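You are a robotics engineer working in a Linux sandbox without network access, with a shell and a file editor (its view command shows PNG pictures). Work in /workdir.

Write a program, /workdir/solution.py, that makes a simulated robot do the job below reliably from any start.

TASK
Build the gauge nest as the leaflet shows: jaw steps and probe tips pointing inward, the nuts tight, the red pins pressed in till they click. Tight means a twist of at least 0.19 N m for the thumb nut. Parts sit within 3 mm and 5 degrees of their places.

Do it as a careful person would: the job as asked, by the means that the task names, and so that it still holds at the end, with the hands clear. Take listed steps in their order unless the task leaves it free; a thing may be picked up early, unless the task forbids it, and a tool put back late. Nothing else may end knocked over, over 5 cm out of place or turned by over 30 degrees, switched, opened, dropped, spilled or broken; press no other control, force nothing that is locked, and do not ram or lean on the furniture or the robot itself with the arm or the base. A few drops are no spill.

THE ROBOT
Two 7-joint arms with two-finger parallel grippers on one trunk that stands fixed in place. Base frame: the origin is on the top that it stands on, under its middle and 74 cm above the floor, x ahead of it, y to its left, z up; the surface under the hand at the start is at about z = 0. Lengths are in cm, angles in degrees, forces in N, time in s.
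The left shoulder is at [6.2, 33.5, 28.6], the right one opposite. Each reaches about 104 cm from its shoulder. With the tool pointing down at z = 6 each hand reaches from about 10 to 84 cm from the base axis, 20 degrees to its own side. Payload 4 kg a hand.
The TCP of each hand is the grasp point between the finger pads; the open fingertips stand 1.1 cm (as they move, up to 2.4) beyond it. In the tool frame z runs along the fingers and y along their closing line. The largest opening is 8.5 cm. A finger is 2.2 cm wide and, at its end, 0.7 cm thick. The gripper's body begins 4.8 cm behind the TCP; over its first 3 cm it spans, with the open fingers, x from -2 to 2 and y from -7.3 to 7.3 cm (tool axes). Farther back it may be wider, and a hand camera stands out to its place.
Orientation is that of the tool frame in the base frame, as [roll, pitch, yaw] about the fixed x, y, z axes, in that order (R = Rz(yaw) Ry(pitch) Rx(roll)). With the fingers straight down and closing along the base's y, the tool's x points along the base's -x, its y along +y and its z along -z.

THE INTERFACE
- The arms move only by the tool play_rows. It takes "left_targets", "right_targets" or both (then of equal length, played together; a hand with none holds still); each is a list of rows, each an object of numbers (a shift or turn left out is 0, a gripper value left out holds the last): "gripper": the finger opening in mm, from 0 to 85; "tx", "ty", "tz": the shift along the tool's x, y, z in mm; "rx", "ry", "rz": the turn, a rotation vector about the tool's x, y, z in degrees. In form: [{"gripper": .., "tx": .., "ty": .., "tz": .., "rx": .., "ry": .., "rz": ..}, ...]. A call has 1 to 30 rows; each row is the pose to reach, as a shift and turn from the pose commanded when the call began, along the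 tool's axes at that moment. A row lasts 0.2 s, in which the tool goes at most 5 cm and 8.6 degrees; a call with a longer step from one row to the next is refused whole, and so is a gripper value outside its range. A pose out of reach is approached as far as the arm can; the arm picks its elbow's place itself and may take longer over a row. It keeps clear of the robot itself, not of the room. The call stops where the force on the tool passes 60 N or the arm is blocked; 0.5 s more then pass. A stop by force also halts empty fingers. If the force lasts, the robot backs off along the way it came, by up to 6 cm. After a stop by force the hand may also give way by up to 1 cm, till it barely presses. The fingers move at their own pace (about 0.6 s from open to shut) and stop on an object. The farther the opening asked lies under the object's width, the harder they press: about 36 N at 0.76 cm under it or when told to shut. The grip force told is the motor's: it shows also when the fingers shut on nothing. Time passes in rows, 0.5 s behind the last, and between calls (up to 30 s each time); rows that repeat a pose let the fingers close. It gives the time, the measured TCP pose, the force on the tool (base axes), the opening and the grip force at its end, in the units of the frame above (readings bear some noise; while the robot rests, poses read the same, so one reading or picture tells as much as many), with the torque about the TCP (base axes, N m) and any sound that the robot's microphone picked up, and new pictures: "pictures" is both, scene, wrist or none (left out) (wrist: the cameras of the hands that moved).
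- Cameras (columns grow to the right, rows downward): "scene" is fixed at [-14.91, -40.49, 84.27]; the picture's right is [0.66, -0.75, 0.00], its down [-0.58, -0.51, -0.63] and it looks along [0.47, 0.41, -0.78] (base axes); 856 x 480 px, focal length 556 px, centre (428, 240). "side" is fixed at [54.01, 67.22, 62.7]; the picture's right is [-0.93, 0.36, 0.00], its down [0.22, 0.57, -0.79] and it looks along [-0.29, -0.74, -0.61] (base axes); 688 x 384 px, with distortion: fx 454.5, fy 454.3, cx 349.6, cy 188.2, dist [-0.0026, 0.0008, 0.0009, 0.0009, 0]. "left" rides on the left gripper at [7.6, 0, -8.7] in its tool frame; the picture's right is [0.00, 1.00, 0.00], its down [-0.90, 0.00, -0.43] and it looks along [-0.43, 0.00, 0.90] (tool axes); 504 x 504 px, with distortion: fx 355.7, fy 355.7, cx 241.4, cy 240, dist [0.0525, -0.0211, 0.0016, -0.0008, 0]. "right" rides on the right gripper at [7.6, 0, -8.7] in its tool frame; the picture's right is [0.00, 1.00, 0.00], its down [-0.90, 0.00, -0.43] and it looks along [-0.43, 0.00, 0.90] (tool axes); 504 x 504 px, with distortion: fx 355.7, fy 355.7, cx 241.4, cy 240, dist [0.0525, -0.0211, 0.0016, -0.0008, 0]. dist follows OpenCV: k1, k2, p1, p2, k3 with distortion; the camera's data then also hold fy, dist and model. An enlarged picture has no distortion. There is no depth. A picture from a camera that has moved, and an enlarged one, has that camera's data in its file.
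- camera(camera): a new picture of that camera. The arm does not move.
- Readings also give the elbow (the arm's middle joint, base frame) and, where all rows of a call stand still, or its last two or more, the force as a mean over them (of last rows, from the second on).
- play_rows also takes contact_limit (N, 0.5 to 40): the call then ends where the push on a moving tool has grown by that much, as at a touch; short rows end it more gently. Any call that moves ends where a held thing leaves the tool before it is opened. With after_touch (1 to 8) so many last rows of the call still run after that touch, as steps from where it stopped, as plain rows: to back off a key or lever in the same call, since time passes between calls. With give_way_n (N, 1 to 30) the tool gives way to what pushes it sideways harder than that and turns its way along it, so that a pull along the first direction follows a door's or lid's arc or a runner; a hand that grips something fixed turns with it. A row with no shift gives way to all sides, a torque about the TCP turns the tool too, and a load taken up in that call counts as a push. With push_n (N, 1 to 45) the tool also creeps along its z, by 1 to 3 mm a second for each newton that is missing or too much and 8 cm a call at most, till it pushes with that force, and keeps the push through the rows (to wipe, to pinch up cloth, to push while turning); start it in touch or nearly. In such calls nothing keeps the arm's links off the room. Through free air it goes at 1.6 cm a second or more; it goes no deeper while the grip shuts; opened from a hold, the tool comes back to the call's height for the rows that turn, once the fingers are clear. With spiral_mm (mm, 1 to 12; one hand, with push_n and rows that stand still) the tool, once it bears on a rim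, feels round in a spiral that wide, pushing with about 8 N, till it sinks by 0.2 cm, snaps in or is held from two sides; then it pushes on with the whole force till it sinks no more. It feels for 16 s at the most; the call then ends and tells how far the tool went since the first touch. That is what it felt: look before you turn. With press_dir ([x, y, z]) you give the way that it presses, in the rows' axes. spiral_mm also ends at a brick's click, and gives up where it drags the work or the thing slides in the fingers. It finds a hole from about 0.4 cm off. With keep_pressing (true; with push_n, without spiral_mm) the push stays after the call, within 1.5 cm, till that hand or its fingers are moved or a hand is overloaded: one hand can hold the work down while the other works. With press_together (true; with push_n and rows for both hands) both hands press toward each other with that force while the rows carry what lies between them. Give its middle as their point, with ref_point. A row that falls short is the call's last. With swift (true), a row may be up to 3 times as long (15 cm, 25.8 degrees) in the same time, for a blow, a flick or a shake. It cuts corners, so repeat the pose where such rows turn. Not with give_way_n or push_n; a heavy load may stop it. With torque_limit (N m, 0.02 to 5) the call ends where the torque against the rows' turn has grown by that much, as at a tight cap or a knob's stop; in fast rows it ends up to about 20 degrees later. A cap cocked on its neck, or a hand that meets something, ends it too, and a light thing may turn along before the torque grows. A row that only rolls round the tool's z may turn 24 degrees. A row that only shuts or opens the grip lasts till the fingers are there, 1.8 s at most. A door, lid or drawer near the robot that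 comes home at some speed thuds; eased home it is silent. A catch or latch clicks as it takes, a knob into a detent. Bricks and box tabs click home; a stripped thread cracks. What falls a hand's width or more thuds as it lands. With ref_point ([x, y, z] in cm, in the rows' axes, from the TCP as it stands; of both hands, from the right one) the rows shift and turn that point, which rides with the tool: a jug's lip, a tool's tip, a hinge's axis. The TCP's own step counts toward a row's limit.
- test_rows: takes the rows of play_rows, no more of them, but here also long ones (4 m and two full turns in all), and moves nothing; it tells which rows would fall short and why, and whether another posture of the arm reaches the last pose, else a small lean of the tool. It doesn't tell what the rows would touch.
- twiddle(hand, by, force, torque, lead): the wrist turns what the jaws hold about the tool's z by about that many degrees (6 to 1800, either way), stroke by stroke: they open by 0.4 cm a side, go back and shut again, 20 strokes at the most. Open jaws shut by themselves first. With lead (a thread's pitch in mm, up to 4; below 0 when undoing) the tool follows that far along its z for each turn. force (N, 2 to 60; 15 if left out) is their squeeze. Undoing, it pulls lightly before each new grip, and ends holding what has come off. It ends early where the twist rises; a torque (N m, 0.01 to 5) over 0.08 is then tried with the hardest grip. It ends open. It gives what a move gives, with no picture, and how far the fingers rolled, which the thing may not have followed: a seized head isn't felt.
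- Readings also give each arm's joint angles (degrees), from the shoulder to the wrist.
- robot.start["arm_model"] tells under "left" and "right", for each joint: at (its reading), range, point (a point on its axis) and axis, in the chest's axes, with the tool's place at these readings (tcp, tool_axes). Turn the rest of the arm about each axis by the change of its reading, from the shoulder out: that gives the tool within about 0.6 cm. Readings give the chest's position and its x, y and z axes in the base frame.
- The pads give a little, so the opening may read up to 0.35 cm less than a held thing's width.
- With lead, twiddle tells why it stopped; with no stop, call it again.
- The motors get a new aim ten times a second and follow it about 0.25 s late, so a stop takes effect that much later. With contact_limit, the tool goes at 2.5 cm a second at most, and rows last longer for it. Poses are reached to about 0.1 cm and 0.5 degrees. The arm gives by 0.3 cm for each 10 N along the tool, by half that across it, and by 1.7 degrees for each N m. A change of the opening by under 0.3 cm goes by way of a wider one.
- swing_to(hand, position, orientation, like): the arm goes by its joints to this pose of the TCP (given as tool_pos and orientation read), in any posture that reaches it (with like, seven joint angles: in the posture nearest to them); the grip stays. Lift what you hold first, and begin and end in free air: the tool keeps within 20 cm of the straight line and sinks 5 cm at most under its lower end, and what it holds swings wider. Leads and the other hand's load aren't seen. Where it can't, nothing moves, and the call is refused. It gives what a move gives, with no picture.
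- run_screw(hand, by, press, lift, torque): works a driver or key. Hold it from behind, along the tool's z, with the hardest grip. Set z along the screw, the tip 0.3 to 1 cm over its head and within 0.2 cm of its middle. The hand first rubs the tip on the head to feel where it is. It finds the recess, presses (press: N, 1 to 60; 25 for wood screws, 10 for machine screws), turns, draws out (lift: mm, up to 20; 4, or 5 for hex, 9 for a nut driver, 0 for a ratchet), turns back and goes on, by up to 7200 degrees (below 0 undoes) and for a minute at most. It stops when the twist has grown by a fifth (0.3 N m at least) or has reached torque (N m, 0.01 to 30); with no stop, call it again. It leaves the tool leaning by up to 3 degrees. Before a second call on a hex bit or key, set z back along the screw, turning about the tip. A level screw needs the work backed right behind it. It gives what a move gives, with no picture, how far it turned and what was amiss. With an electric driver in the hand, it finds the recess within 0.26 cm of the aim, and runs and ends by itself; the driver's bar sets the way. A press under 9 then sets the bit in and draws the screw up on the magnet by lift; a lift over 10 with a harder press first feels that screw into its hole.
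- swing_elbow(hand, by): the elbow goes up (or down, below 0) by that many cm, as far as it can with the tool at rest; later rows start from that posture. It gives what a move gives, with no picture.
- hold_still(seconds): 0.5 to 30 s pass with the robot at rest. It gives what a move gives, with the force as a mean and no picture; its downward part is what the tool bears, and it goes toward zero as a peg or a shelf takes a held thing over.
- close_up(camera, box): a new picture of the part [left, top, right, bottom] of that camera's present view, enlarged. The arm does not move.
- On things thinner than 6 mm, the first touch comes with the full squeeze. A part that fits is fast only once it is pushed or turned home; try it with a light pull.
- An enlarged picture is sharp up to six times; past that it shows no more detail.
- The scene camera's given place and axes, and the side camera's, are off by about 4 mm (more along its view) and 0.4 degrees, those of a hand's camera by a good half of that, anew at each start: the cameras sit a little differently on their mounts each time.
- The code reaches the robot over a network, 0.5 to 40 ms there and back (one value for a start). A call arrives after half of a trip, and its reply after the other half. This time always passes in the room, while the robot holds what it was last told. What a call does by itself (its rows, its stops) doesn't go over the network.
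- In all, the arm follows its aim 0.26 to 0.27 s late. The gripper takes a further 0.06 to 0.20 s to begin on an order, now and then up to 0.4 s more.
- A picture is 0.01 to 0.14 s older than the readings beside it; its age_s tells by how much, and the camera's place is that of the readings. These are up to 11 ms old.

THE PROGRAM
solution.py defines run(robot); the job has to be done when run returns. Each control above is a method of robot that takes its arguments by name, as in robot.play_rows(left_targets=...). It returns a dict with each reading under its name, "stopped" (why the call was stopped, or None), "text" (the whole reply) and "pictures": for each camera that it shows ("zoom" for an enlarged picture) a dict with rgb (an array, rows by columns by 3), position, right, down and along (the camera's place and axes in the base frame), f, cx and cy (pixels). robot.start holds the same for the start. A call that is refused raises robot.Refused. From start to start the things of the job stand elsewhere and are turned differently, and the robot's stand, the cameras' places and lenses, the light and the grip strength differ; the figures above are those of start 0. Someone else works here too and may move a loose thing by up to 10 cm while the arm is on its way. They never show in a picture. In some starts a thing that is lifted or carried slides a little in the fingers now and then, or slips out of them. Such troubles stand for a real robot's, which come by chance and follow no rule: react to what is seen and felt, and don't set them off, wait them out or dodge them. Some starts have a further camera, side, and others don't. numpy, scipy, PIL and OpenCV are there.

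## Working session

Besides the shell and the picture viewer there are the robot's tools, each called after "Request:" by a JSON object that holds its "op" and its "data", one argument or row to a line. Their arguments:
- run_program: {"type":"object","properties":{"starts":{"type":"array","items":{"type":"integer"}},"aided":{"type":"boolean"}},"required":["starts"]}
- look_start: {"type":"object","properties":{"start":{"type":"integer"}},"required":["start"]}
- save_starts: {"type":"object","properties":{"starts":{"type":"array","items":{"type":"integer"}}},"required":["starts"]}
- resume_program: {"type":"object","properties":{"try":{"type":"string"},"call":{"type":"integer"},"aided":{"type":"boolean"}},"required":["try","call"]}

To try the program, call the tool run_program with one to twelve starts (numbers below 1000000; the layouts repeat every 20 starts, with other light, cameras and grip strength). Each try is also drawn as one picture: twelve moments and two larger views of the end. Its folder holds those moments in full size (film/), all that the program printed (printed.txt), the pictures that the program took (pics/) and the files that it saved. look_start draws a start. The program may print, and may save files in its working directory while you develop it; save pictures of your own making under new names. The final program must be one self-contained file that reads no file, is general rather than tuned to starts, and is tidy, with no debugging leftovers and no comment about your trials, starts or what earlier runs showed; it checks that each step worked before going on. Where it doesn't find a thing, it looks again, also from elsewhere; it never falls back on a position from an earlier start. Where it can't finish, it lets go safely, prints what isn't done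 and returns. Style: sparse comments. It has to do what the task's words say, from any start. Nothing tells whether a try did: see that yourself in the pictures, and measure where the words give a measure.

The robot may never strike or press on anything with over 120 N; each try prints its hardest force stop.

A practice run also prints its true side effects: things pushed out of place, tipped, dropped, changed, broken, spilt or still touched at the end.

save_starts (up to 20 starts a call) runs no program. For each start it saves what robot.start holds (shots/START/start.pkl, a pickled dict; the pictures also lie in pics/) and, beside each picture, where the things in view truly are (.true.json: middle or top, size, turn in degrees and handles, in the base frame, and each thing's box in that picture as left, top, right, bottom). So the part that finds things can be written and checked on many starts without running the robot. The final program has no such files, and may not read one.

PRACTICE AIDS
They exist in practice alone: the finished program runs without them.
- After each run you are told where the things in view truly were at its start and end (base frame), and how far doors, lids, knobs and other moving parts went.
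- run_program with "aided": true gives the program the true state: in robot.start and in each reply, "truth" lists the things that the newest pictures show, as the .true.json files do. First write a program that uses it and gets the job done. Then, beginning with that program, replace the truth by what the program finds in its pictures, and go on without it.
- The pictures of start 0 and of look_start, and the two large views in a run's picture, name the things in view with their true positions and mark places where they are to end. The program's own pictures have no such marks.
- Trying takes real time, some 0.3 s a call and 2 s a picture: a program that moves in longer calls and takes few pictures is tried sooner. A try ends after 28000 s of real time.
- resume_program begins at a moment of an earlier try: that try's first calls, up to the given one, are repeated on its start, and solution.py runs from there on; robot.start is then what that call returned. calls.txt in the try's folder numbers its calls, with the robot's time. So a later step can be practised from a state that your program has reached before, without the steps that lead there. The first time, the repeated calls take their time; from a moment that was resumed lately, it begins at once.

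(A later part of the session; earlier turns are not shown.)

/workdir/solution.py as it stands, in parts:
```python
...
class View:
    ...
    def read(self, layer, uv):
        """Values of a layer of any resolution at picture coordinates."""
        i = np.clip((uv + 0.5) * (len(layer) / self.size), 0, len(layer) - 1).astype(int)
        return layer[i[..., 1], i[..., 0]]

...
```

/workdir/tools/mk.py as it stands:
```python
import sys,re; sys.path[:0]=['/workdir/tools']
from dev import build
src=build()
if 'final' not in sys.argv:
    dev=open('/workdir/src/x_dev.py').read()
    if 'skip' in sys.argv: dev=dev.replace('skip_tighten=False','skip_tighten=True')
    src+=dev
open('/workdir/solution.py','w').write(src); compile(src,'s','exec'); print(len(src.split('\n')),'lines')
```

```bash
cd /workdir && grep -B7 -A4 "REFUSED" runs/043_start5014/log.txt | sed 's/F \[[^]]*\]//' | cut -c1-170; echo =======; grep -B6 -A3 "REFUSED" runs/043_start7017/log.txt | sed 's/F \[[^]]*\]//' | cut -c1-170; echo ======; grep -B14 -A2 "could not be taken" runs/043_start7017/log.txt | sed 's/F \[[^]]*\]//' | cut -c1-200; grep -c "refused" runs/0[12]*/log.txt | grep -v ":0"
```

```text
 584.0 #234     . play_rows left 1  [30.39,-5.97,2.52]  w 4.81 
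 585.1 #235     . play_rows left 3 {'contact_limit': 14} [30.38,-5.98,4.07]  w 4.81 
 586.1 #236     . play_rows left 2  [30.33,-5.94,9.59]  w 4.81 
 586.1 #236   <- pick True  cpu0.3
 586.1 #236   deliver left [jaw1]
 586.1 #236     go left P[18.74,-15.68,5.37]y150t55
 590.6 #237       . swing_to left   [30.34,-5.99,21.62]  w 4.81 
 590.6 #238       REFUSED swing_to it found no way there; nothing moved
 590.6 #238       !! TROUBLE swing_to was refused: it found no way there; nothing moved
 590.6 #238     go left P[19.3,-16.23,5.37]y120t55
 600.3 #239       . swing_to left   [19.31,-16.24,5.3]  w 4.81 
 600.3 #240       look left V240 f847
=======
 362.5 #165     . play_rows left 3 {'contact_limit': 14} [20.19,-21.75,4.15]  w 4.78 
 363.4 #166     . play_rows left 2  [20.24,-21.8,9.63]  w 4.78 
 363.4 #166   <- pick True  cpu0.3
 363.4 #166   deliver left [jaw0 jaw1]
 363.4 #166     go left P[22.84,-19.58,5.37]y150t55
 366.6 #167       . swing_to left   [20.19,-21.78,12.68]  w 4.78 
 366.6 #168       REFUSED swing_to it found no way there; nothing moved
 366.6 #168       !! TROUBLE swing_to was refused: it found no way there; nothing moved
 366.6 #168     go left P[32.02,-13.35,5.37]y180t55
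 370.0 #169       . swing_to left   [20.17,-21.84,19.63]  w 4.78 
--
1651.1 #544     . play_rows left 1  [35.78,-10.0,2.59]  w 2.18 
1652.2 #545     . play_rows left 3 {'contact_limit': 14} [35.82,-9.97,4.1]  w 2.18 
1653.2 #546     . play_rows left 2  [35.67,-9.92,9.46]  w 2.18 
1653.2 #546   <- pick True  cpu0.5
1653.2 #546   deliver left [pin1]
1653.2 #546     go left P[22.95,-15.38,5.63]y150t61
1653.2 #547       REFUSED swing_to it found no way there; nothing moved
1653.2 #547       !! TROUBLE swing_to was refused: it found no way there; nothing moved
1653.2 #547     go left P[33.52,-17.18,5.63]y-165t61
1653.2 #548       REFUSED swing_to it found no way there; nothing moved
1653.2 #548       !! TROUBLE swing_to was refused: it found no way there; nothing moved
1653.2 #548     go left P[30.5,-7.19,5.63]y165t61
1664.2 #549       . swing_to left   [22.18,6.41,19.61]  w 2.18 
1664.2 #550       REFUSED swing_to it found no way there; nothing moved
1664.2 #550       !! TROUBLE swing_to was refused: it found no way there; nothing moved
1664.2 #550     go left P[23.82,-16.52,5.63]y105t61
1671.9 #551       . swing_to left   [23.82,-16.5,5.64]  w 2.18 
======
1372.7 #401       . swing_to right   [33.98,-38.0,46.03]  w 1.77 
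1374.9 #402     . swing_to left   [42.17,30.47,14.9]  w 8.47 
1374.9 #403   look left V403 f363
1374.9 #404   look left V404 f1004
1374.9 #404   <- examine probe[42.68,26.46,0.78]h-51e-3s0.85 True  cpu1.2
1374.9 #404   <- grasp probe[42.68,26.46,0.78]h-51e-3s0.85 G(left P[40.99,29.43,3.16]y-140t15 w1.2 o2.7)  cpu1.1
1374.9 #404   pick probe[42.68,26.46,0.78]h-51e-3s0.85 G(left P[40.99,29.43,3.16]y-140t15 w1.2 o2.7)
1380.0 #405     . play_rows left 1  [42.18,30.51,14.93]  w 2.77 
1381.4 #406     . play_rows left 4  [40.83,29.35,5.45]  w 2.77 
1381.4 #407     look left V407 f621
1383.4 #408     . play_rows left 5 {'contact_limit': 6} [41.09,29.41,3.14]  w 2.77 
1384.5 #409     . play_rows left 1  [41.29,29.46,3.56]  w 0.0 
1385.9 #410     . play_rows left 1  [41.29,29.48,3.54]  w 2.68 
1387.0 #411     . play_rows left 3  [41.0,29.53,10.18]  w 2.68 
1387.0 #411     !! TROUBLE the probe could not be taken
1387.0 #411 PRINT Trying again: the probe could not be taken
1387.8 #412 . play_rows left 1  [40.97,29.61,11.03]  w 2.68 
1387.8 #412 <- grasp probe[42.69,26.46,0.78]h-51e-3s0.52 G(left P[41.02,29.44,3.16]y40t15 w1.2 o2.7)  cpu1.5
runs/012_start7/log.txt:9
runs/013_start2/log.txt:7
runs/013_start9/log.txt:7
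runs/021_start260/log.txt:2
runs/021_start40/log.txt:2
```

```bash
cd /workdir && python tools/mk.py final && cp solution.py tools/final_044.py && cp -r src src_044 && python -c "compile(open('solution.py').read(),'s','exec')" && awk 'length>120' solution.py | wc -l; grep -n "open(\|pickle\|truth\|_log\b\|NUT_TORQUES" solution.py; grep -n "print(" solution.py; python -m pyflakes solution.py 2>&1 | head -5; diff tools/final_038.py solution.py | head -150
```

```text
2010 lines
0
1987:                print(f'Trying again: {trouble}')
2005:        print(f'Stopped: {reason}')
2009:    print(f'Not done: {undone}' if undone else 'The gauge nest is built.')
python3.13: No module named pyflakes
9a10
> import re
747c748
<         self.clicked |= 'snap' in reply['text'] or 'click' in reply['text']
---
>         self.clicked |= bool(re.search('heard:.*(snap|click)', reply['text']))
1313,1314c1314,1316
<     def route(self, arm, T):
<         """The poses through which an arm swings to T without a touch, or None."""
---
>     def route(self, arm, T, start=None):
>         """The poses through which an arm swings to T without a touch, from a start pose or where it is; or None."""
>         start, first = (arm.aim, arm.joints) if start is None else (start, arm.solve(start))
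1317c1319
<             if self.clear_way(arm, arm.joints, q, margin):
---
>             if self.clear_way(arm, first, q, margin):
1319,1321c1321,1323
<             starts, ends = list(self.exits(arm, arm.aim, arm.joints, margin)), list(self.exits(arm, T, q, margin))
<             ways = [(travel(arm.joints, a) + travel(a, b) + travel(b, q) + 0.1 * len(out + back),
<                      a, b, out + back[::-1]) for out, a in starts for back, b in ends]
---
>             starts, ends = list(self.exits(arm, start, first, margin)), list(self.exits(arm, T, q, margin))
>             ways = [(travel(first, a) + travel(a, b) + travel(b, q) + 0.1 * len(out + back), a, b, out + back[::-1])
>                     for out, a in starts for back, b in ends]
1326a1329,1334
>     def detour(self, arm, T):
>         """A route by way of the arm's home, or None."""
>         onward = self.route(arm, T, arm.home)
>         back = onward and self.route(arm, arm.home)
>         return back and back + onward
> 
1513,1514c1521,1522
< # Twists in N m for the first and for later tries, in case the pads skid on the nut.
< NUT_TORQUES = (0.28, 0.25, 0.23)
---
> # Squeeze in N and twist in N m, call by call. The twist asked goes down in case the pads skid on the nut.
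> NUT_TWISTS = ((15, 0.28), (15, 0.28), (15, 0.28), (30, 0.25), (30, 0.22), (30, 0.2))
1540a1549,1550
>         if way is None and not arm.parked and T is not arm.home:
>             way = self.planner.detour(arm, T)
1787a1798
>         self.link.clicked = False
1812c1823
<         part, self.link.clicked = arm.held, False
---
>         part = arm.held
1837,1851c1848,1864
<         found = []
<         for arm, roll in itertools.product(self.arms, range(-150, 151, 15)):
<             T = arm.facing(apply(arm.nest @ seat_pose(part.seat), (height + fingertip(opening)) * Z), roll, 0)
<             poses = [T @ turn(Z, r) for r in range(-sweep, sweep + 1, 20)] + [shifted(T, 4 * Z)]
<             cost = np.mean([self.planner.crowding(arm, P, opening, part) for P in poses])
<             if cost < math.inf:
<                 cost += np.mean([strain(arm.solve(P)) for P in poses]) + travel(arm.solve(T), arm.joints)
<                 found.append((cost + self.planner.shunned(T), arm, T))
<         if not found:
<             raise Trouble(f'no room over the {part.kind}')
<         _, arm, T = min(found, key=lambda f: f[0])
<         self.planner.tried.append(T)
<         self.go(arm, shifted(T, 4 * Z))
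<         arm.fingers(opening)
<         return arm, T
---
>         def options(arm):
>             for roll in range(-150, 151, 15):
>                 T = arm.facing(apply(arm.nest @ seat_pose(part.seat), (height + fingertip(opening)) * Z), roll, 0)
>                 poses = [T @ turn(Z, r) for r in range(-sweep, sweep + 1, 20)] + [shifted(T, 4 * Z)]
>                 cost = np.mean([self.planner.crowding(arm, P, opening, part) for P in poses])
>                 if cost < math.inf:
>                     cost += np.mean([strain(arm.solve(P)) for P in poses]) + travel(arm.solve(T), arm.joints)
>                     yield cost + self.planner.shunned(T), arm, T
> 
>         best = [found for arm in self.arms for found in sorted(options(arm), key=lambda f: f[0])[:3]]
>         for _, arm, T in sorted(best, key=lambda f: f[0]):
>             self.planner.tried.append(T)
>             with contextlib.suppress(Trouble):
>                 self.go(arm, shifted(T, 4 * Z))
>                 arm.fingers(opening)
>                 return arm, T
>         raise Trouble(f'no room over the {part.kind}')
1861c1874
<             nut.fast = any(twist(1800, force, NUT_TORQUES[nut.setbacks - 1]) for force in (15, 15, 15, 30))
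---
>             nut.fast = any(twist(1800, force, torque) for force, torque in NUT_TWISTS)
```

Request:
{"op": "run_program", "data": {
  "starts": [20014,21000,22003,23004,24006,25007,26012,27015,28016,29017,30018,31005]
}}

```text
start 20014: the program ran to its end; ended at 1447 s after 453 calls; force stops 0; side effects: none; picture: runs/044_start20014/film.png
truly, at the start (base frame, cm): centring cone middle [25.2, 3.1, 2.6], turned -48.0 degrees; stepped jaw middle [15.2, 9.4, 0.9], turned -123.0 degrees; gauge probe middle [22.4, 19.3, 2.2], turned -180.0 degrees; stepped jaw middle [31.5, -9.4, 0.9], turned 1.0 degrees; gauge probe middle [38.0, 49.6, 0.8], turned -165.0 degrees; stepped jaw middle [12.8, -1.7, 0.9], turned 151.0 degrees; gauge probe middle [41.5, 13.1, 2.0], turned 107.0 degrees; thumb nut middle [52.5, -15.9, 0.9], turned -163.0 degrees; locking pin middle [50.7, -6.2, 1.5], turned -31.0 degrees; thumb nut middle [42.2, 3.0, 0.9], turned -15.0 degrees; locking pin middle [28.9, -19.8, 1.5], turned -175.0 degrees; thumb nut middle [22.3, -9.6, 0.9], turned -51.0 degrees; locking pin middle [48.0, 12.1, 1.5], turned 116.0 degrees; pin stand middle [40.5, -6.5, 1.3], turned -90.0 degrees; leaflet middle [60.9, 18.0, 13.3], turned -90.0 degrees; probe rest middle [38.0, 41.5, 1.3], turned -90.0 degrees
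truly, at the end (base frame, cm): centring cone middle [33.0, 18.0, 3.8], turned -5.0 degrees; stepped jaw middle [35.7, 13.4, 2.1], turned -60.0 degrees; gauge probe middle [28.8, 10.6, 3.5], turned -120.0 degrees; stepped jaw middle [35.7, 22.7, 2.1], turned 61.0 degrees; gauge probe middle [41.5, 18.1, 3.5], turned 0.0 degrees; stepped jaw middle [27.5, 18.0, 2.1], turned -180.0 degrees; gauge probe middle [28.7, 25.4, 3.5], turned 120.0 degrees; thumb nut middle [26.6, 18.0, 3.8], turned 178.0 degrees; locking pin middle [26.4, 26.9, 4.3], turned -17.0 degrees; thumb nut middle [36.2, 12.5, 3.8], turned -30.0 degrees; locking pin middle [28.6, 7.8, 4.3], turned 159.0 degrees; thumb nut middle [36.2, 23.6, 3.8], turned -23.0 degrees; locking pin middle [44.1, 19.3, 4.3], turned 116.0 degrees; probe rest middle [38.0, 41.5, 1.3], turned -90.0 degrees
The gauge nest is built.

start 21000: the program ran to its end; ended at 1381 s after 425 calls; force stops 0; side effects: none; picture: runs/044_start21000/film.png
truly, at the start (base frame, cm): centring cone middle [42.3, -24.6, 2.6], turned 179.0 degrees; stepped jaw middle [10.9, 6.7, 0.9], turned 46.0 degrees; gauge probe middle [35.5, 5.3, 2.0], turned 60.0 degrees; stepped jaw middle [55.8, -16.2, 0.9], turned 33.0 degrees; gauge probe middle [31.9, 16.2, 2.4], turned 154.0 degrees; stepped jaw middle [16.4, -6.5, 0.9], turned -162.0 degrees; gauge probe middle [21.5, 8.4, 2.0], turned 22.0 degrees; thumb nut middle [12.8, 22.4, 0.9], turned 26.0 degrees; locking pin middle [22.6, -2.0, 1.1], turned 176.0 degrees; thumb nut middle [16.8, -15.3, 0.9], turned -75.0 degrees; locking pin middle [38.3, -2.4, 1.5], turned 128.0 degrees; thumb nut middle [12.4, -23.6, 0.9], turned 26.0 degrees; locking pin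 middle [27.5, -1.8, 1.5], turned 3.0 degrees; leaflet middle [54.5, 12.8, 13.3], turned -94.0 degrees; pin stand middle [35.5, -11.5, 1.3], turned -90.0 degrees; probe rest middle [33.0, 36.5, 1.3], turned -90.0 degrees
truly, at the end (base frame, cm): centring cone middle [28.0, 13.0, 3.8], turned -167.0 degrees; stepped jaw middle [30.7, 17.7, 2.1], turned 60.0 degrees; gauge probe middle [23.7, 5.6, 3.5], turned -120.0 degrees; stepped jaw middle [22.6, 13.0, 2.1], turned -180.0 degrees; gauge probe middle [23.7, 20.4, 3.5], turned 120.0 degrees; stepped jaw middle [30.7, 8.3, 2.1], turned -60.0 degrees; gauge probe middle [36.5, 13.1, 3.5], turned 0.0 degrees; thumb nut middle [31.2, 7.5, 3.8], turned -47.0 degrees; locking pin middle [21.4, 22.0, 4.3], turned 59.0 degrees; thumb nut middle [31.2, 18.6, 3.8], turned -58.0 degrees; locking pin middle [23.6, 2.8, 4.3], turned 153.0 degrees; thumb nut middle [21.6, 13.0, 3.8], turned -36.0 degrees; locking pin middle [39.0, 14.3, 4.3], turned -25.0 degrees; probe rest middle [33.0, 36.5, 1.3], turned -90.0 degrees
Trying again: no free way for the left arm
The gauge nest is built.

start 22003: the program ran to its end; ended at 1571 s after 470 calls; force stops 0; side effects: none; picture: runs/044_start22003/film.png
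truly, at the start (base frame, cm): centring cone middle [25.9, -39.0, 2.6], turned 93.0 degrees; stepped jaw middle [46.2, -27.8, 0.9], turned -39.0 degrees; gauge probe middle [28.8, 37.1, 0.8], turned -90.0 degrees; stepped jaw middle [22.9, -19.7, 0.9], turned -163.0 degrees; gauge probe middle [44.6, -1.8, 1.1], turned 169.0 degrees; stepped jaw middle [46.9, -13.6, 0.9], turned 104.0 degrees; gauge probe middle [45.3, 38.5, 1.4], turned -156.0 degrees; thumb nut middle [21.2, -4.3, 0.9], turned -32.0 degrees; locking pin middle [17.0, 0.9, 1.5], turned 171.0 degrees; thumb nut middle [14.7, -14.4, 0.9], turned 17.0 degrees; locking pin middle [26.8, 12.6, 2.7], turned -130.0 degrees; thumb nut middle [13.7, -30.9, 0.9], turned 176.0 degrees; locking pin middle [19.7, 5.5, 1.5], turned 55.0 degrees; leaflet middle [61.5, 11.9, 13.3], turned -89.0 degrees; probe rest middle [38.7, 33.3, 1.3], turned -93.0 degrees; pin stand middle [40.5, -16.5, 1.3], turned -90.0 degrees
truly, at the end (base frame, cm): centring cone middle [33.0, 8.0, 3.8], turned 88.0 degrees; stepped jaw middle [35.7, 12.7, 2.1], turned 60.0 degrees; gauge probe middle [41.6, 8.1, 3.5], turned 0.0 degrees; stepped jaw middle [35.7, 3.4, 2.1], turned -60.0 degrees; gauge probe middle [28.8, 15.4, 3.5], turned 120.0 degrees; stepped jaw middle [27.5, 8.0, 2.1], turned 180.0 degrees; gauge probe middle [28.7, 0.6, 3.5], turned -120.0 degrees; thumb nut middle [36.2, 2.5, 3.8], turned -55.0 degrees; locking pin middle [28.6, -2.2, 4.3], turned 139.0 degrees; thumb nut middle [36.2, 13.6, 3.8], turned 61.0 degrees; locking pin middle [26.4, 16.9, 4.3], turned -180.0 degrees; thumb nut middle [26.6, 8.0, 3.8], turned -88.0 degrees; locking pin middle [44.0, 9.3, 4.3], turned 106.0 degrees; probe rest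 middle [38.7, 33.3, 1.3], turned -93.0 degrees
Trying again: the cone slipped out
Trying again: the nut slipped out
The gauge nest is built.

start 23004: the program ran to its end; ended at 1331 s after 420 calls; force stops 0; side effects: none; picture: runs/044_start23004/film.png
truly, at the start (base frame, cm): centring cone middle [15.0, -17.9, 2.6], turned 161.0 degrees; stepped jaw middle [20.9, 6.3, 0.9], turned 58.0 degrees; gauge probe middle [32.5, 35.2, 0.8], turned 175.0 degrees; stepped jaw middle [40.4, -19.4, 0.9], turned 101.0 degrees; gauge probe middle [39.2, 9.9, 2.0], turned -89.0 degrees; stepped jaw middle [52.6, -8.2, 0.9], turned -126.0 degrees; gauge probe middle [31.1, 14.4, 2.2], turned -45.0 degrees; thumb nut middle [43.8, 32.5, 0.9], turned -139.0 degrees; locking pin middle [41.3, 27.9, 1.5], turned -87.0 degrees; thumb nut middle [11.0, -9.3, 0.9], turned 146.0 degrees; locking pin middle [29.1, -11.2, 1.5], turned 101.0 degrees; thumb nut middle [31.7, -2.1, 0.9], turned -110.0 degrees; locking pin middle [22.7, -2.2, 1.5], turned 75.0 degrees; leaflet middle [61.5, 27.5, 13.3], turned -89.0 degrees; pin stand middle [40.5, -6.5, 1.3], turned -90.0 degrees; probe rest middle [38.0, 41.5, 1.3], turned -90.0 degrees
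truly, at the end (base frame, cm): centring cone middle [33.0, 18.0, 3.8], turned -176.0 degrees; stepped jaw middle [35.7, 22.8, 2.1], turned 60.0 degrees; gauge probe middle [28.7, 10.6, 3.5], turned -120.0 degrees; stepped jaw middle [27.6, 18.0, 2.1], turned -180.0 degrees; gauge probe middle [28.7, 25.4, 3.5], turned 120.0 degrees; stepped jaw middle [35.7, 13.4, 2.1], turned -60.0 degrees; gauge probe middle [41.5, 18.0, 3.5], turned 0.0 degrees; thumb nut middle [36.2, 23.6, 3.8], turned 162.0 degrees; locking pin middle [28.6, 7.8, 4.3], turned -144.0 degrees; thumb nut middle [26.6, 18.0, 3.8], turned 106.0 degrees; thumb nut middle [36.2, 12.5, 3.8], turned -124.0 degrees; locking pin middle [44.0, 19.3, 4.3], turned 81.0 degrees; probe rest middle [38.0, 41.5, 1.3], turned -90.0 degrees
Trying again: swing_to was refused: it found no way there; nothing moved
The gauge nest is built.

start 24006: the program ran to its end; ended at 2155 s after 579 calls; force stops 0; side effects: none; picture: runs/044_start24006/film.png
truly, at the start (base frame, cm): centring cone middle [34.6, -40.4, 2.6], turned -83.0 degrees; stepped jaw middle [49.3, -18.7, 0.9], turned -41.0 degrees; gauge probe middle [40.3, 1.2, 2.0], turned -95.0 degrees; stepped jaw middle [33.0, -13.6, 0.9], turned -33.0 degrees; gauge probe middle [43.8, 13.4, 1.8], turned -155.0 degrees; stepped jaw middle [12.8, -21.6, 0.9], turned 83.0 degrees; gauge probe middle [47.7, 28.4, 0.8], turned -88.0 degrees; thumb nut middle [10.6, -7.5, 0.9], turned 178.0 degrees; locking pin middle [32.4, -17.3, 1.1], turned 93.0 degrees; thumb nut middle [20.2, -6.6, 0.9], turned 111.0 degrees; locking pin middle [36.1, -22.7, 1.5], turned 76.0 degrees; thumb nut middle [40.7, -3.9, 0.9], turned 110.0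 degrees; locking pin middle [23.6, 1.0, 2.7], turned -50.0 degrees; leaflet middle [62.4, 10.9, 13.3], turned -90.0 degrees; pin stand middle [40.5, -16.5, 1.3], turned -90.0 degrees; probe rest middle [38.0, 31.5, 1.3], turned -90.0 degrees
truly, at the end (base frame, cm): centring cone middle [33.0, 8.0, 3.8], turned -85.0 degrees; stepped jaw middle [35.7, 3.4, 2.1], turned -60.0 degrees; gauge probe middle [41.5, 8.1, 3.5], turned 0.0 degrees; stepped jaw middle [35.7, 12.7, 2.1], turned 60.0 degrees; gauge probe middle [28.7, 15.4, 3.5], turned 120.0 degrees; stepped jaw middle [27.7, 8.0, 2.1], turned -180.0 degrees; gauge probe middle [28.7, 0.5, 3.5], turned -120.0 degrees; thumb nut middle [26.6, 8.0, 3.8], turned 162.0 degrees; locking pin middle [44.1, 9.3, 4.3], turned -9.0 degrees; thumb nut middle [36.2, 2.5, 3.8], turned 56.0 degrees; locking pin middle [26.4, 16.9, 4.3], turned 79.0 degrees; thumb nut middle [36.2, 13.6, 3.8], turned 87.0 degrees; locking pin middle [28.6, -2.2, 4.3], turned -63.0 degrees; probe rest middle [38.0, 31.5, 1.3], turned -90.0 degrees
Trying again: the jaw slipped out
Trying again: the jaw slipped out
Trying again: the jaw slipped out
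Trying again: swing_to was refused: it found no way there; nothing moved
Trying again: swing_to was refused: it found no way there; nothing moved
Trying again: swing_to was refused: it found no way there; nothing moved
Trying again: swing_to was refused: it found no way there; nothing moved
The gauge nest is built.

start 25007: the program ran to its end; ended at 1345 s after 402 calls; force stops 0; side effects: none; picture: runs/044_start25007/film.png
truly, at the start (base frame, cm): centring cone middle [27.3, -12.4, 2.6], turned -83.0 degrees; stepped jaw middle [52.3, -11.4, 0.9], turned -160.0 degrees; gauge probe middle [18.2, 17.9, 1.2], turned -18.0 degrees; stepped jaw middle [9.7, -3.7, 0.9], turned 82.0 degrees; gauge probe middle [25.4, 35.0, 0.8], turned 171.0 degrees; stepped jaw middle [19.9, 1.3, 0.9], turned -12.0 degrees; gauge probe middle [39.2, 32.1, 0.8], turned 125.0 degrees; thumb nut middle [40.3, 5.4, 0.9], turned 24.0 degrees; locking pin middle [26.7, 1.4, 1.5], turned -126.0 degrees; thumb nut middle [53.0, -23.1, 0.9], turned 43.0 degrees; locking pin middle [44.5, -3.2, 1.5], turned -164.0 degrees; thumb nut middle [37.8, -22.8, 0.9], turned -158.0 degrees; locking pin middle [22.9, 7.7, 1.5], turned -123.0 degrees; pin stand middle [40.5, -6.5, 1.3], turned -90.0 degrees; leaflet middle [59.2, 14.4, 13.3], turned -85.0 degrees; probe rest middle [38.0, 41.5, 1.3], turned -90.0 degrees
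truly, at the end (base frame, cm): centring cone middle [33.0, 18.0, 3.8], turned -85.0 degrees; stepped jaw middle [27.6, 18.0, 2.1], turned -180.0 degrees; gauge probe middle [41.6, 18.0, 3.5], turned 0.0 degrees; stepped jaw middle [35.8, 13.3, 2.1], turned -60.0 degrees; gauge probe middle [28.7, 10.6, 3.5], turned -120.0 degrees; stepped jaw middle [35.7, 22.7, 2.1], turned 60.0 degrees; gauge probe middle [28.7, 25.4, 3.5], turned 120.0 degrees; thumb nut middle [36.2, 23.6, 3.8], turned -10.0 degrees; locking pin middle [44.1, 19.3, 4.3], turned -61.0 degrees; thumb nut middle [26.6, 18.0, 3.8], turned 111.0 degrees; locking pin middle [26.4, 26.9, 4.3], turned 24.0 degrees; thumb nut middle [36.2, 12.5, 3.8], turned 164.0 degrees; locking pin middle [28.6, 7.8, 4.3], turned -125.0 degrees; probe rest middle [38.0, 41.5, 1.3], turned -90.0 degrees
The gauge nest is built.

start 26012: the program ran to its end; ended at 1371 s after 412 calls; force stops 0; side effects: none; picture: runs/044_start26012/film.png
truly, at the start (base frame, cm): centring cone middle [20.7, -24.0, 2.6], turned -165.0 degrees; stepped jaw middle [27.8, -12.0, 0.9], turned 135.0 degrees; gauge probe middle [14.8, 23.2, 0.8], turned -63.0 degrees; stepped jaw middle [29.4, -21.9, 0.9], turned -128.0 degrees; gauge probe middle [32.9, 4.2, 2.0], turned 45.0 degrees; stepped jaw middle [12.6, -16.1, 0.9], turned 165.0 degrees; gauge probe middle [30.8, 29.4, 0.8], turned -29.0 degrees; thumb nut middle [17.0, 4.6, 0.9], turned -23.0 degrees; locking pin middle [11.2, 1.3, 1.5], turned -26.0 degrees; thumb nut middle [40.1, 18.3, 0.9], turned 10.0 degrees; locking pin middle [16.8, -0.1, 1.5], turned 88.0 degrees; thumb nut middle [40.8, -1.1, 0.9], turned -94.0 degrees; locking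 pin middle [15.8, 9.9, 1.5], turned -82.0 degrees; leaflet middle [56.7, 18.3, 13.3], turned -91.0 degrees; pin stand middle [35.5, -11.5, 1.3], turned -90.0 degrees; probe rest middle [33.0, 39.0, 1.3], turned -56.0 degrees
truly, at the end (base frame, cm): centring cone middle [28.0, 13.0, 3.8], turned -164.0 degrees; stepped jaw middle [22.6, 13.0, 2.1], turned -180.0 degrees; gauge probe middle [23.7, 20.4, 3.5], turned 120.0 degrees; stepped jaw middle [30.6, 17.7, 2.1], turned 60.0 degrees; gauge probe middle [36.6, 13.0, 3.5], turned 0.0 degrees; stepped jaw middle [30.7, 8.4, 2.1], turned -60.0 degrees; gauge probe middle [23.8, 5.6, 3.5], turned -120.0 degrees; thumb nut middle [31.2, 7.5, 3.8], turned -68.0 degrees; locking pin middle [23.6, 2.8, 4.3], turned -65.0 degrees; thumb nut middle [31.2, 18.5, 3.8], turned -40.0 degrees; locking pin middle [39.1, 14.3, 4.3], turned 79.0 degrees; thumb nut middle [21.6, 13.0, 3.8], turned -121.0 degrees; locking pin middle [21.4, 22.0, 4.3], turned -119.0 degrees; probe rest middle [33.0, 39.1, 1.3], turned -56.0 degrees
Trying again: the probe could not be taken
The gauge nest is built.

start 27015: the program ran to its end; ended at 1328 s after 404 calls; force stops 0; side effects: none; picture: runs/044_start27015/film.png
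truly, at the start (base frame, cm): centring cone middle [28.5, -16.5, 2.6], turned -154.0 degrees; stepped jaw middle [9.4, 11.7, 0.9], turned 70.0 degrees; gauge probe middle [28.2, 27.5, 0.8], turned -176.0 degrees; stepped jaw middle [33.6, -27.0, 0.9], turned -158.0 degrees; gauge probe middle [24.3, 14.6, 2.1], turned 118.0 degrees; stepped jaw middle [58.3, -13.0, 0.9], turned 86.0 degrees; gauge probe middle [37.4, 12.4, 2.0], turned 123.0 degrees; thumb nut middle [33.0, -6.7, 0.9], turned -53.0 degrees; locking pin middle [17.7, -13.1, 1.5], turned 142.0 degrees; thumb nut middle [23.2, 1.4, 0.9], turned -49.0 degrees; locking pin middle [41.6, -27.0, 1.5], turned 76.0 degrees; thumb nut middle [48.0, -20.7, 0.9], turned 45.0 degrees; locking pin middle [35.7, -21.1, 1.5], turned 62.0 degrees; leaflet middle [58.4, 13.8, 13.3], turned -97.0 degrees; pin stand middle [40.5, -11.5, 1.3], turned -90.0 degrees; probe rest middle [38.0, 36.5, 1.3], turned -90.0 degrees
truly, at the end (base frame, cm): centring cone middle [33.0, 13.1, 3.8], turned 172.0 degrees; stepped jaw middle [35.7, 17.7, 2.1], turned 60.0 degrees; gauge probe middle [28.8, 5.6, 3.5], turned -120.0 degrees; stepped jaw middle [27.6, 13.0, 2.1], turned -180.0 degrees; gauge probe middle [41.5, 13.0, 3.5], turned 0.0 degrees; stepped jaw middle [35.7, 8.3, 2.1], turned -60.0 degrees; gauge probe middle [28.7, 20.5, 3.5], turned 120.0 degrees; thumb nut middle [36.2, 18.6, 3.8], turned -62.0 degrees; locking pin middle [44.0, 14.3, 4.3], turned 158.0 degrees; thumb nut middle [36.2, 7.5, 3.8], turned -54.0 degrees; locking pin middle [26.4, 21.9, 4.3], turned 156.0 degrees; thumb nut middle [26.6, 13.0, 3.8], turned 13.0 degrees; locking pin middle [28.6, 2.8, 4.3], turned 22.0 degrees; probe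 rest middle [38.0, 36.5, 1.3], turned -90.0 degrees
The gauge nest is built.

start 28016: the program ran to its end; ended at 1448 s after 458 calls; force stops 0; side effects: none; picture: runs/044_start28016/film.png
truly, at the start (base frame, cm): centring cone middle [8.5, -23.0, 2.6], turned -43.0 degrees; stepped jaw middle [45.7, -14.4, 0.9], turned -14.0 degrees; gauge probe middle [36.7, 9.5, 2.0], turned -78.0 degrees; stepped jaw middle [10.7, -4.7, 0.9], turned 2.0 degrees; gauge probe middle [22.0, 41.6, 0.8], turned -163.0 degrees; stepped jaw middle [9.6, -11.8, 0.9], turned 23.0 degrees; gauge probe middle [42.1, 43.3, 0.9], turned 53.0 degrees; thumb nut middle [36.7, 1.6, 0.9], turned 95.0 degrees; locking pin middle [29.1, 19.9, 2.7], turned 144.0 degrees; thumb nut middle [22.9, -26.7, 0.9], turned -176.0 degrees; locking pin middle [33.5, -20.6, 1.5], turned 5.0 degrees; thumb nut middle [11.3, 11.5, 0.9], turned 162.0 degrees; locking pin middle [15.0, -0.5, 1.5], turned 33.0 degrees; leaflet middle [55.0, 14.7, 13.3], turned -90.0 degrees; pin stand middle [35.5, -11.5, 1.3], turned -90.0 degrees; probe rest middle [33.2, 37.8, 1.3], turned -91.0 degrees
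truly, at the end (base frame, cm): centring cone middle [28.0, 13.0, 3.8], turned 8.0 degrees; stepped jaw middle [22.6, 13.0, 2.1], turned 180.0 degrees; gauge probe middle [36.5, 13.0, 3.5], turned 0.0 degrees; stepped jaw middle [30.7, 8.3, 2.1], turned -60.0 degrees; gauge probe middle [23.7, 20.5, 3.5], turned 120.0 degrees; stepped jaw middle [30.7, 17.7, 2.1], turned 60.0 degrees; gauge probe middle [23.7, 5.6, 3.5], turned -120.0 degrees; thumb nut middle [21.6, 13.0, 3.8], turned 98.0 degrees; locking pin middle [23.6, 2.8, 4.3], turned 149.0 degrees; thumb nut middle [31.2, 7.5, 3.8], turned 162.0 degrees; locking pin middle [21.4, 22.0, 4.3], turned 39.0 degrees; thumb nut middle [31.2, 18.6, 3.8], turned 126.0 degrees; locking pin middle [39.1, 14.3, 4.3], turned 60.0 degrees; probe rest middle [33.2, 37.8, 1.3], turned -91.0 degrees
Trying again: the cone slipped out
Trying again: the jaw slipped out
The gauge nest is built.

start 29017: the program ran to its end; ended at 1501 s after 488 calls; force stops 0; side effects: none; picture: runs/044_start29017/film.png
truly, at the start (base frame, cm): centring cone middle [45.6, 10.2, 2.6], turned 66.0 degrees; stepped jaw middle [13.5, 8.3, 0.9], turned 28.0 degrees; gauge probe middle [42.7, 26.5, 0.8], turned 129.0 degrees; stepped jaw middle [14.8, -25.0, 0.9], turned -48.0 degrees; gauge probe middle [25.2, 22.3, 2.0], turned 169.0 degrees; stepped jaw middle [26.1, 2.3, 0.9], turned -19.0 degrees; gauge probe middle [29.1, 33.1, 0.8], turned -39.0 degrees; thumb nut middle [52.1, -22.5, 0.9], turned -117.0 degrees; locking pin middle [32.3, 20.0, 2.7], turned -4.0 degrees; thumb nut middle [19.5, -8.7, 0.9], turned -167.0 degrees; locking pin middle [17.2, -3.8, 1.5], turned -146.0 degrees; thumb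 nut middle [50.2, -10.1, 0.9], turned 78.0 degrees; locking pin middle [21.3, 10.7, 1.5], turned 158.0 degrees; pin stand middle [40.5, -6.5, 1.3], turned -90.0 degrees; leaflet middle [60.8, 17.8, 13.3], turned -89.0 degrees; probe rest middle [38.0, 41.5, 1.3], turned -90.0 degrees
truly, at the end (base frame, cm): centring cone middle [33.0, 18.0, 3.8], turned 97.0 degrees; stepped jaw middle [35.7, 13.3, 2.1], turned -60.0 degrees; gauge probe middle [28.7, 25.5, 3.5], turned 120.0 degrees; stepped jaw middle [27.5, 18.0, 2.1], turned 180.0 degrees; gauge probe middle [41.5, 18.1, 3.5], turned 0.0 degrees; stepped jaw middle [35.7, 22.7, 2.1], turned 60.0 degrees; gauge probe middle [28.8, 10.6, 3.5], turned -120.0 degrees; thumb nut middle [26.6, 18.0, 3.8], turned -149.0 degrees; locking pin middle [26.4, 26.9, 4.3], turned 108.0 degrees; thumb nut middle [36.2, 12.5, 3.8], turned -152.0 degrees; locking pin middle [44.1, 19.3, 4.3], turned -41.0 degrees; thumb nut middle [36.2, 23.6, 3.8], turned 78.0 degrees; locking pin middle [28.6, 7.8, 4.3], turned 146.0 degrees; probe rest middle [38.0, 41.5, 1.3], turned -90.0 degrees; steel ring middle [-3.7, -60.4, 37.5], turned -110.0 degrees
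Trying again: the probe could not be taken
Trying again: the probe could not be taken
The gauge nest is built.

start 30018: the program ran to its end; ended at 1302 s after 402 calls; force stops 0; side effects: none; picture: runs/044_start30018/film.png
truly, at the start (base frame, cm): centring cone middle [17.2, -13.6, 2.6], turned 85.0 degrees; stepped jaw middle [13.7, -3.0, 0.9], turned -1.0 degrees; gauge probe middle [27.1, 12.5, 0.8], turned -23.0 degrees; stepped jaw middle [6.1, -13.2, 0.9], turned 180.0 degrees; gauge probe middle [46.1, 24.1, 0.8], turned 139.0 degrees; stepped jaw middle [41.3, -14.8, 0.9], turned 66.0 degrees; gauge probe middle [26.2, 27.0, 0.8], turned 29.0 degrees; thumb nut middle [32.6, -44.9, 0.9], turned -25.0 degrees; locking pin middle [35.4, 0.3, 2.7], turned 9.0 degrees; thumb nut middle [47.7, -15.4, 0.9], turned -55.0 degrees; locking pin middle [34.3, -13.2, 2.7], turned -151.0 degrees; thumb nut middle [13.3, -23.2, 0.9], turned -160.0 degrees; locking pin middle [25.7, -35.2, 1.5], turned 130.0 degrees; leaflet middle [61.4, -2.2, 13.3], turned -91.0 degrees; pin stand middle [40.5, -26.5, 1.3], turned -90.0 degrees; probe rest middle [40.8, 17.1, 1.3], turned -94.0 degrees
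truly, at the end (base frame, cm): centring cone middle [33.0, -2.0, 3.8], turned 46.0 degrees; stepped jaw middle [35.7, -6.6, 2.1], turned -60.0 degrees; gauge probe middle [41.5, -2.0, 3.5], turned 0.0 degrees; stepped jaw middle [27.6, -2.0, 2.1], turned -180.0 degrees; gauge probe middle [28.7, -9.5, 3.5], turned -120.0 degrees; stepped jaw middle [35.7, 2.7, 2.1], turned 60.0 degrees; gauge probe middle [28.7, 5.4, 3.5], turned 120.0 degrees; thumb nut middle [26.6, -2.0, 3.8], turned -58.0 degrees; locking pin middle [44.1, -0.7, 4.3], turned -11.0 degrees; thumb nut middle [36.2, -7.5, 3.8], turned -61.0 degrees; locking pin middle [28.6, -12.2, 4.3], turned -85.0 degrees; thumb nut middle [36.2, 3.6, 3.8], turned -141.0 degrees; locking pin middle [26.4, 7.0, 4.3], turned 126.0 degrees
The gauge nest is built.

start 31005: the program ran to its end; ended at 1305 s after 397 calls; force stops 0; side effects: none; picture: runs/044_start31005/film.png
truly, at the start (base frame, cm): centring cone middle [23.2, -11.1, 2.6], turned -104.0 degrees; stepped jaw middle [50.4, -6.2, 0.9], turned 126.0 degrees; gauge probe middle [40.6, 29.3, 0.8], turned -52.0 degrees; stepped jaw middle [16.8, 19.6, 0.9], turned -23.0 degrees; gauge probe middle [23.1, 13.9, 2.0], turned -59.0 degrees; stepped jaw middle [6.2, -7.9, 0.9], turned 127.0 degrees; gauge probe middle [23.8, 38.0, 0.8], turned 110.0 degrees; thumb nut middle [16.5, 12.3, 0.9], turned -153.0 degrees; locking pin middle [21.3, -2.0, 1.5], turned 148.0 degrees; thumb nut middle [37.7, -22.4, 0.9], turned 171.0 degrees; locking pin middle [47.3, 15.2, 1.5], turned -109.0 degrees; thumb nut middle [10.0, -17.9, 0.9], turned -67.0 degrees; locking pin middle [46.7, 0.5, 1.5], turned 96.0 degrees; pin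 stand middle [40.5, -6.5, 1.3], turned -90.0 degrees; leaflet middle [60.8, 19.5, 13.3], turned -90.0 degrees; probe rest middle [38.0, 41.5, 1.3], turned -90.0 degrees
truly, at the end (base frame, cm): centring cone middle [33.0, 18.0, 3.8], turned -146.0 degrees; stepped jaw middle [35.6, 22.7, 2.1], turned 60.0 degrees; gauge probe middle [28.8, 10.7, 3.5], turned -120.0 degrees; stepped jaw middle [35.7, 13.3, 2.1], turned -60.0 degrees; gauge probe middle [41.5, 18.0, 3.5], turned 0.0 degrees; stepped jaw middle [27.7, 18.0, 2.1], turned 180.0 degrees; gauge probe middle [28.8, 25.4, 3.5], turned 120.0 degrees; thumb nut middle [36.2, 12.5, 3.8], turned 141.0 degrees; locking pin middle [28.6, 7.8, 4.3], turned 173.0 degrees; thumb nut middle [26.6, 18.0, 3.8], turned 127.0 degrees; locking pin middle [44.1, 19.3, 4.3], turned -164.0 degrees; thumb nut middle [36.2, 23.6, 3.8], turned -26.0 degrees; locking pin middle [26.4, 26.9, 4.3], turned 177.0 degrees; probe rest middle [38.0, 41.5, 1.3], turned -90.0 degrees
The gauge nest is built.
```

```bash
cd /workdir && cmp solution.py runs/044_start23004/solution.py && cmp solution.py tools/final_044.py && echo "solution.py is the tried file"; cat runs/044_start*/printed.txt | sort | uniq -c; grep -l slipped runs/044_start*/printed.txt; python - <<'E'
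import glob,cv2,numpy as np
ims=[]
for d in sorted(glob.glob('runs/044_start*')):
    f=sorted(glob.glob(d+'/pics/*_zoom.png'),key=lambda p:int(p.split('/')[-1].split('_')[0]))
    if '23004' in d:
        cv2.imwrite('v/end23004.png',np.hstack([cv2.resize(cv2.imread(x),(600,600)) for x in f[-2:]]))
    im=cv2.resize(cv2.imread(f[-1]),(400,400)); cv2.putText(im,d.split('start')[1],(5,25),0,0.8,(0,255,255),2); ims.append(im)
cv2.imwrite('v/end044.png',np.vstack([np.hstack(ims[i:i+4]) for i in (0,4,8)]))
E
```

```text
solution.py is the tried file
     12 The gauge nest is built.
      1 Trying again: no free way for the left arm
      5 Trying again: swing_to was refused: it found no way there; nothing moved
      2 Trying again: the cone slipped out
      4 Trying again: the jaw slipped out
      1 Trying again: the nut slipped out
      3 Trying again: the probe could not be taken
runs/044_start22003/printed.txt
runs/044_start24006/printed.txt
runs/044_start28016/printed.txt
```

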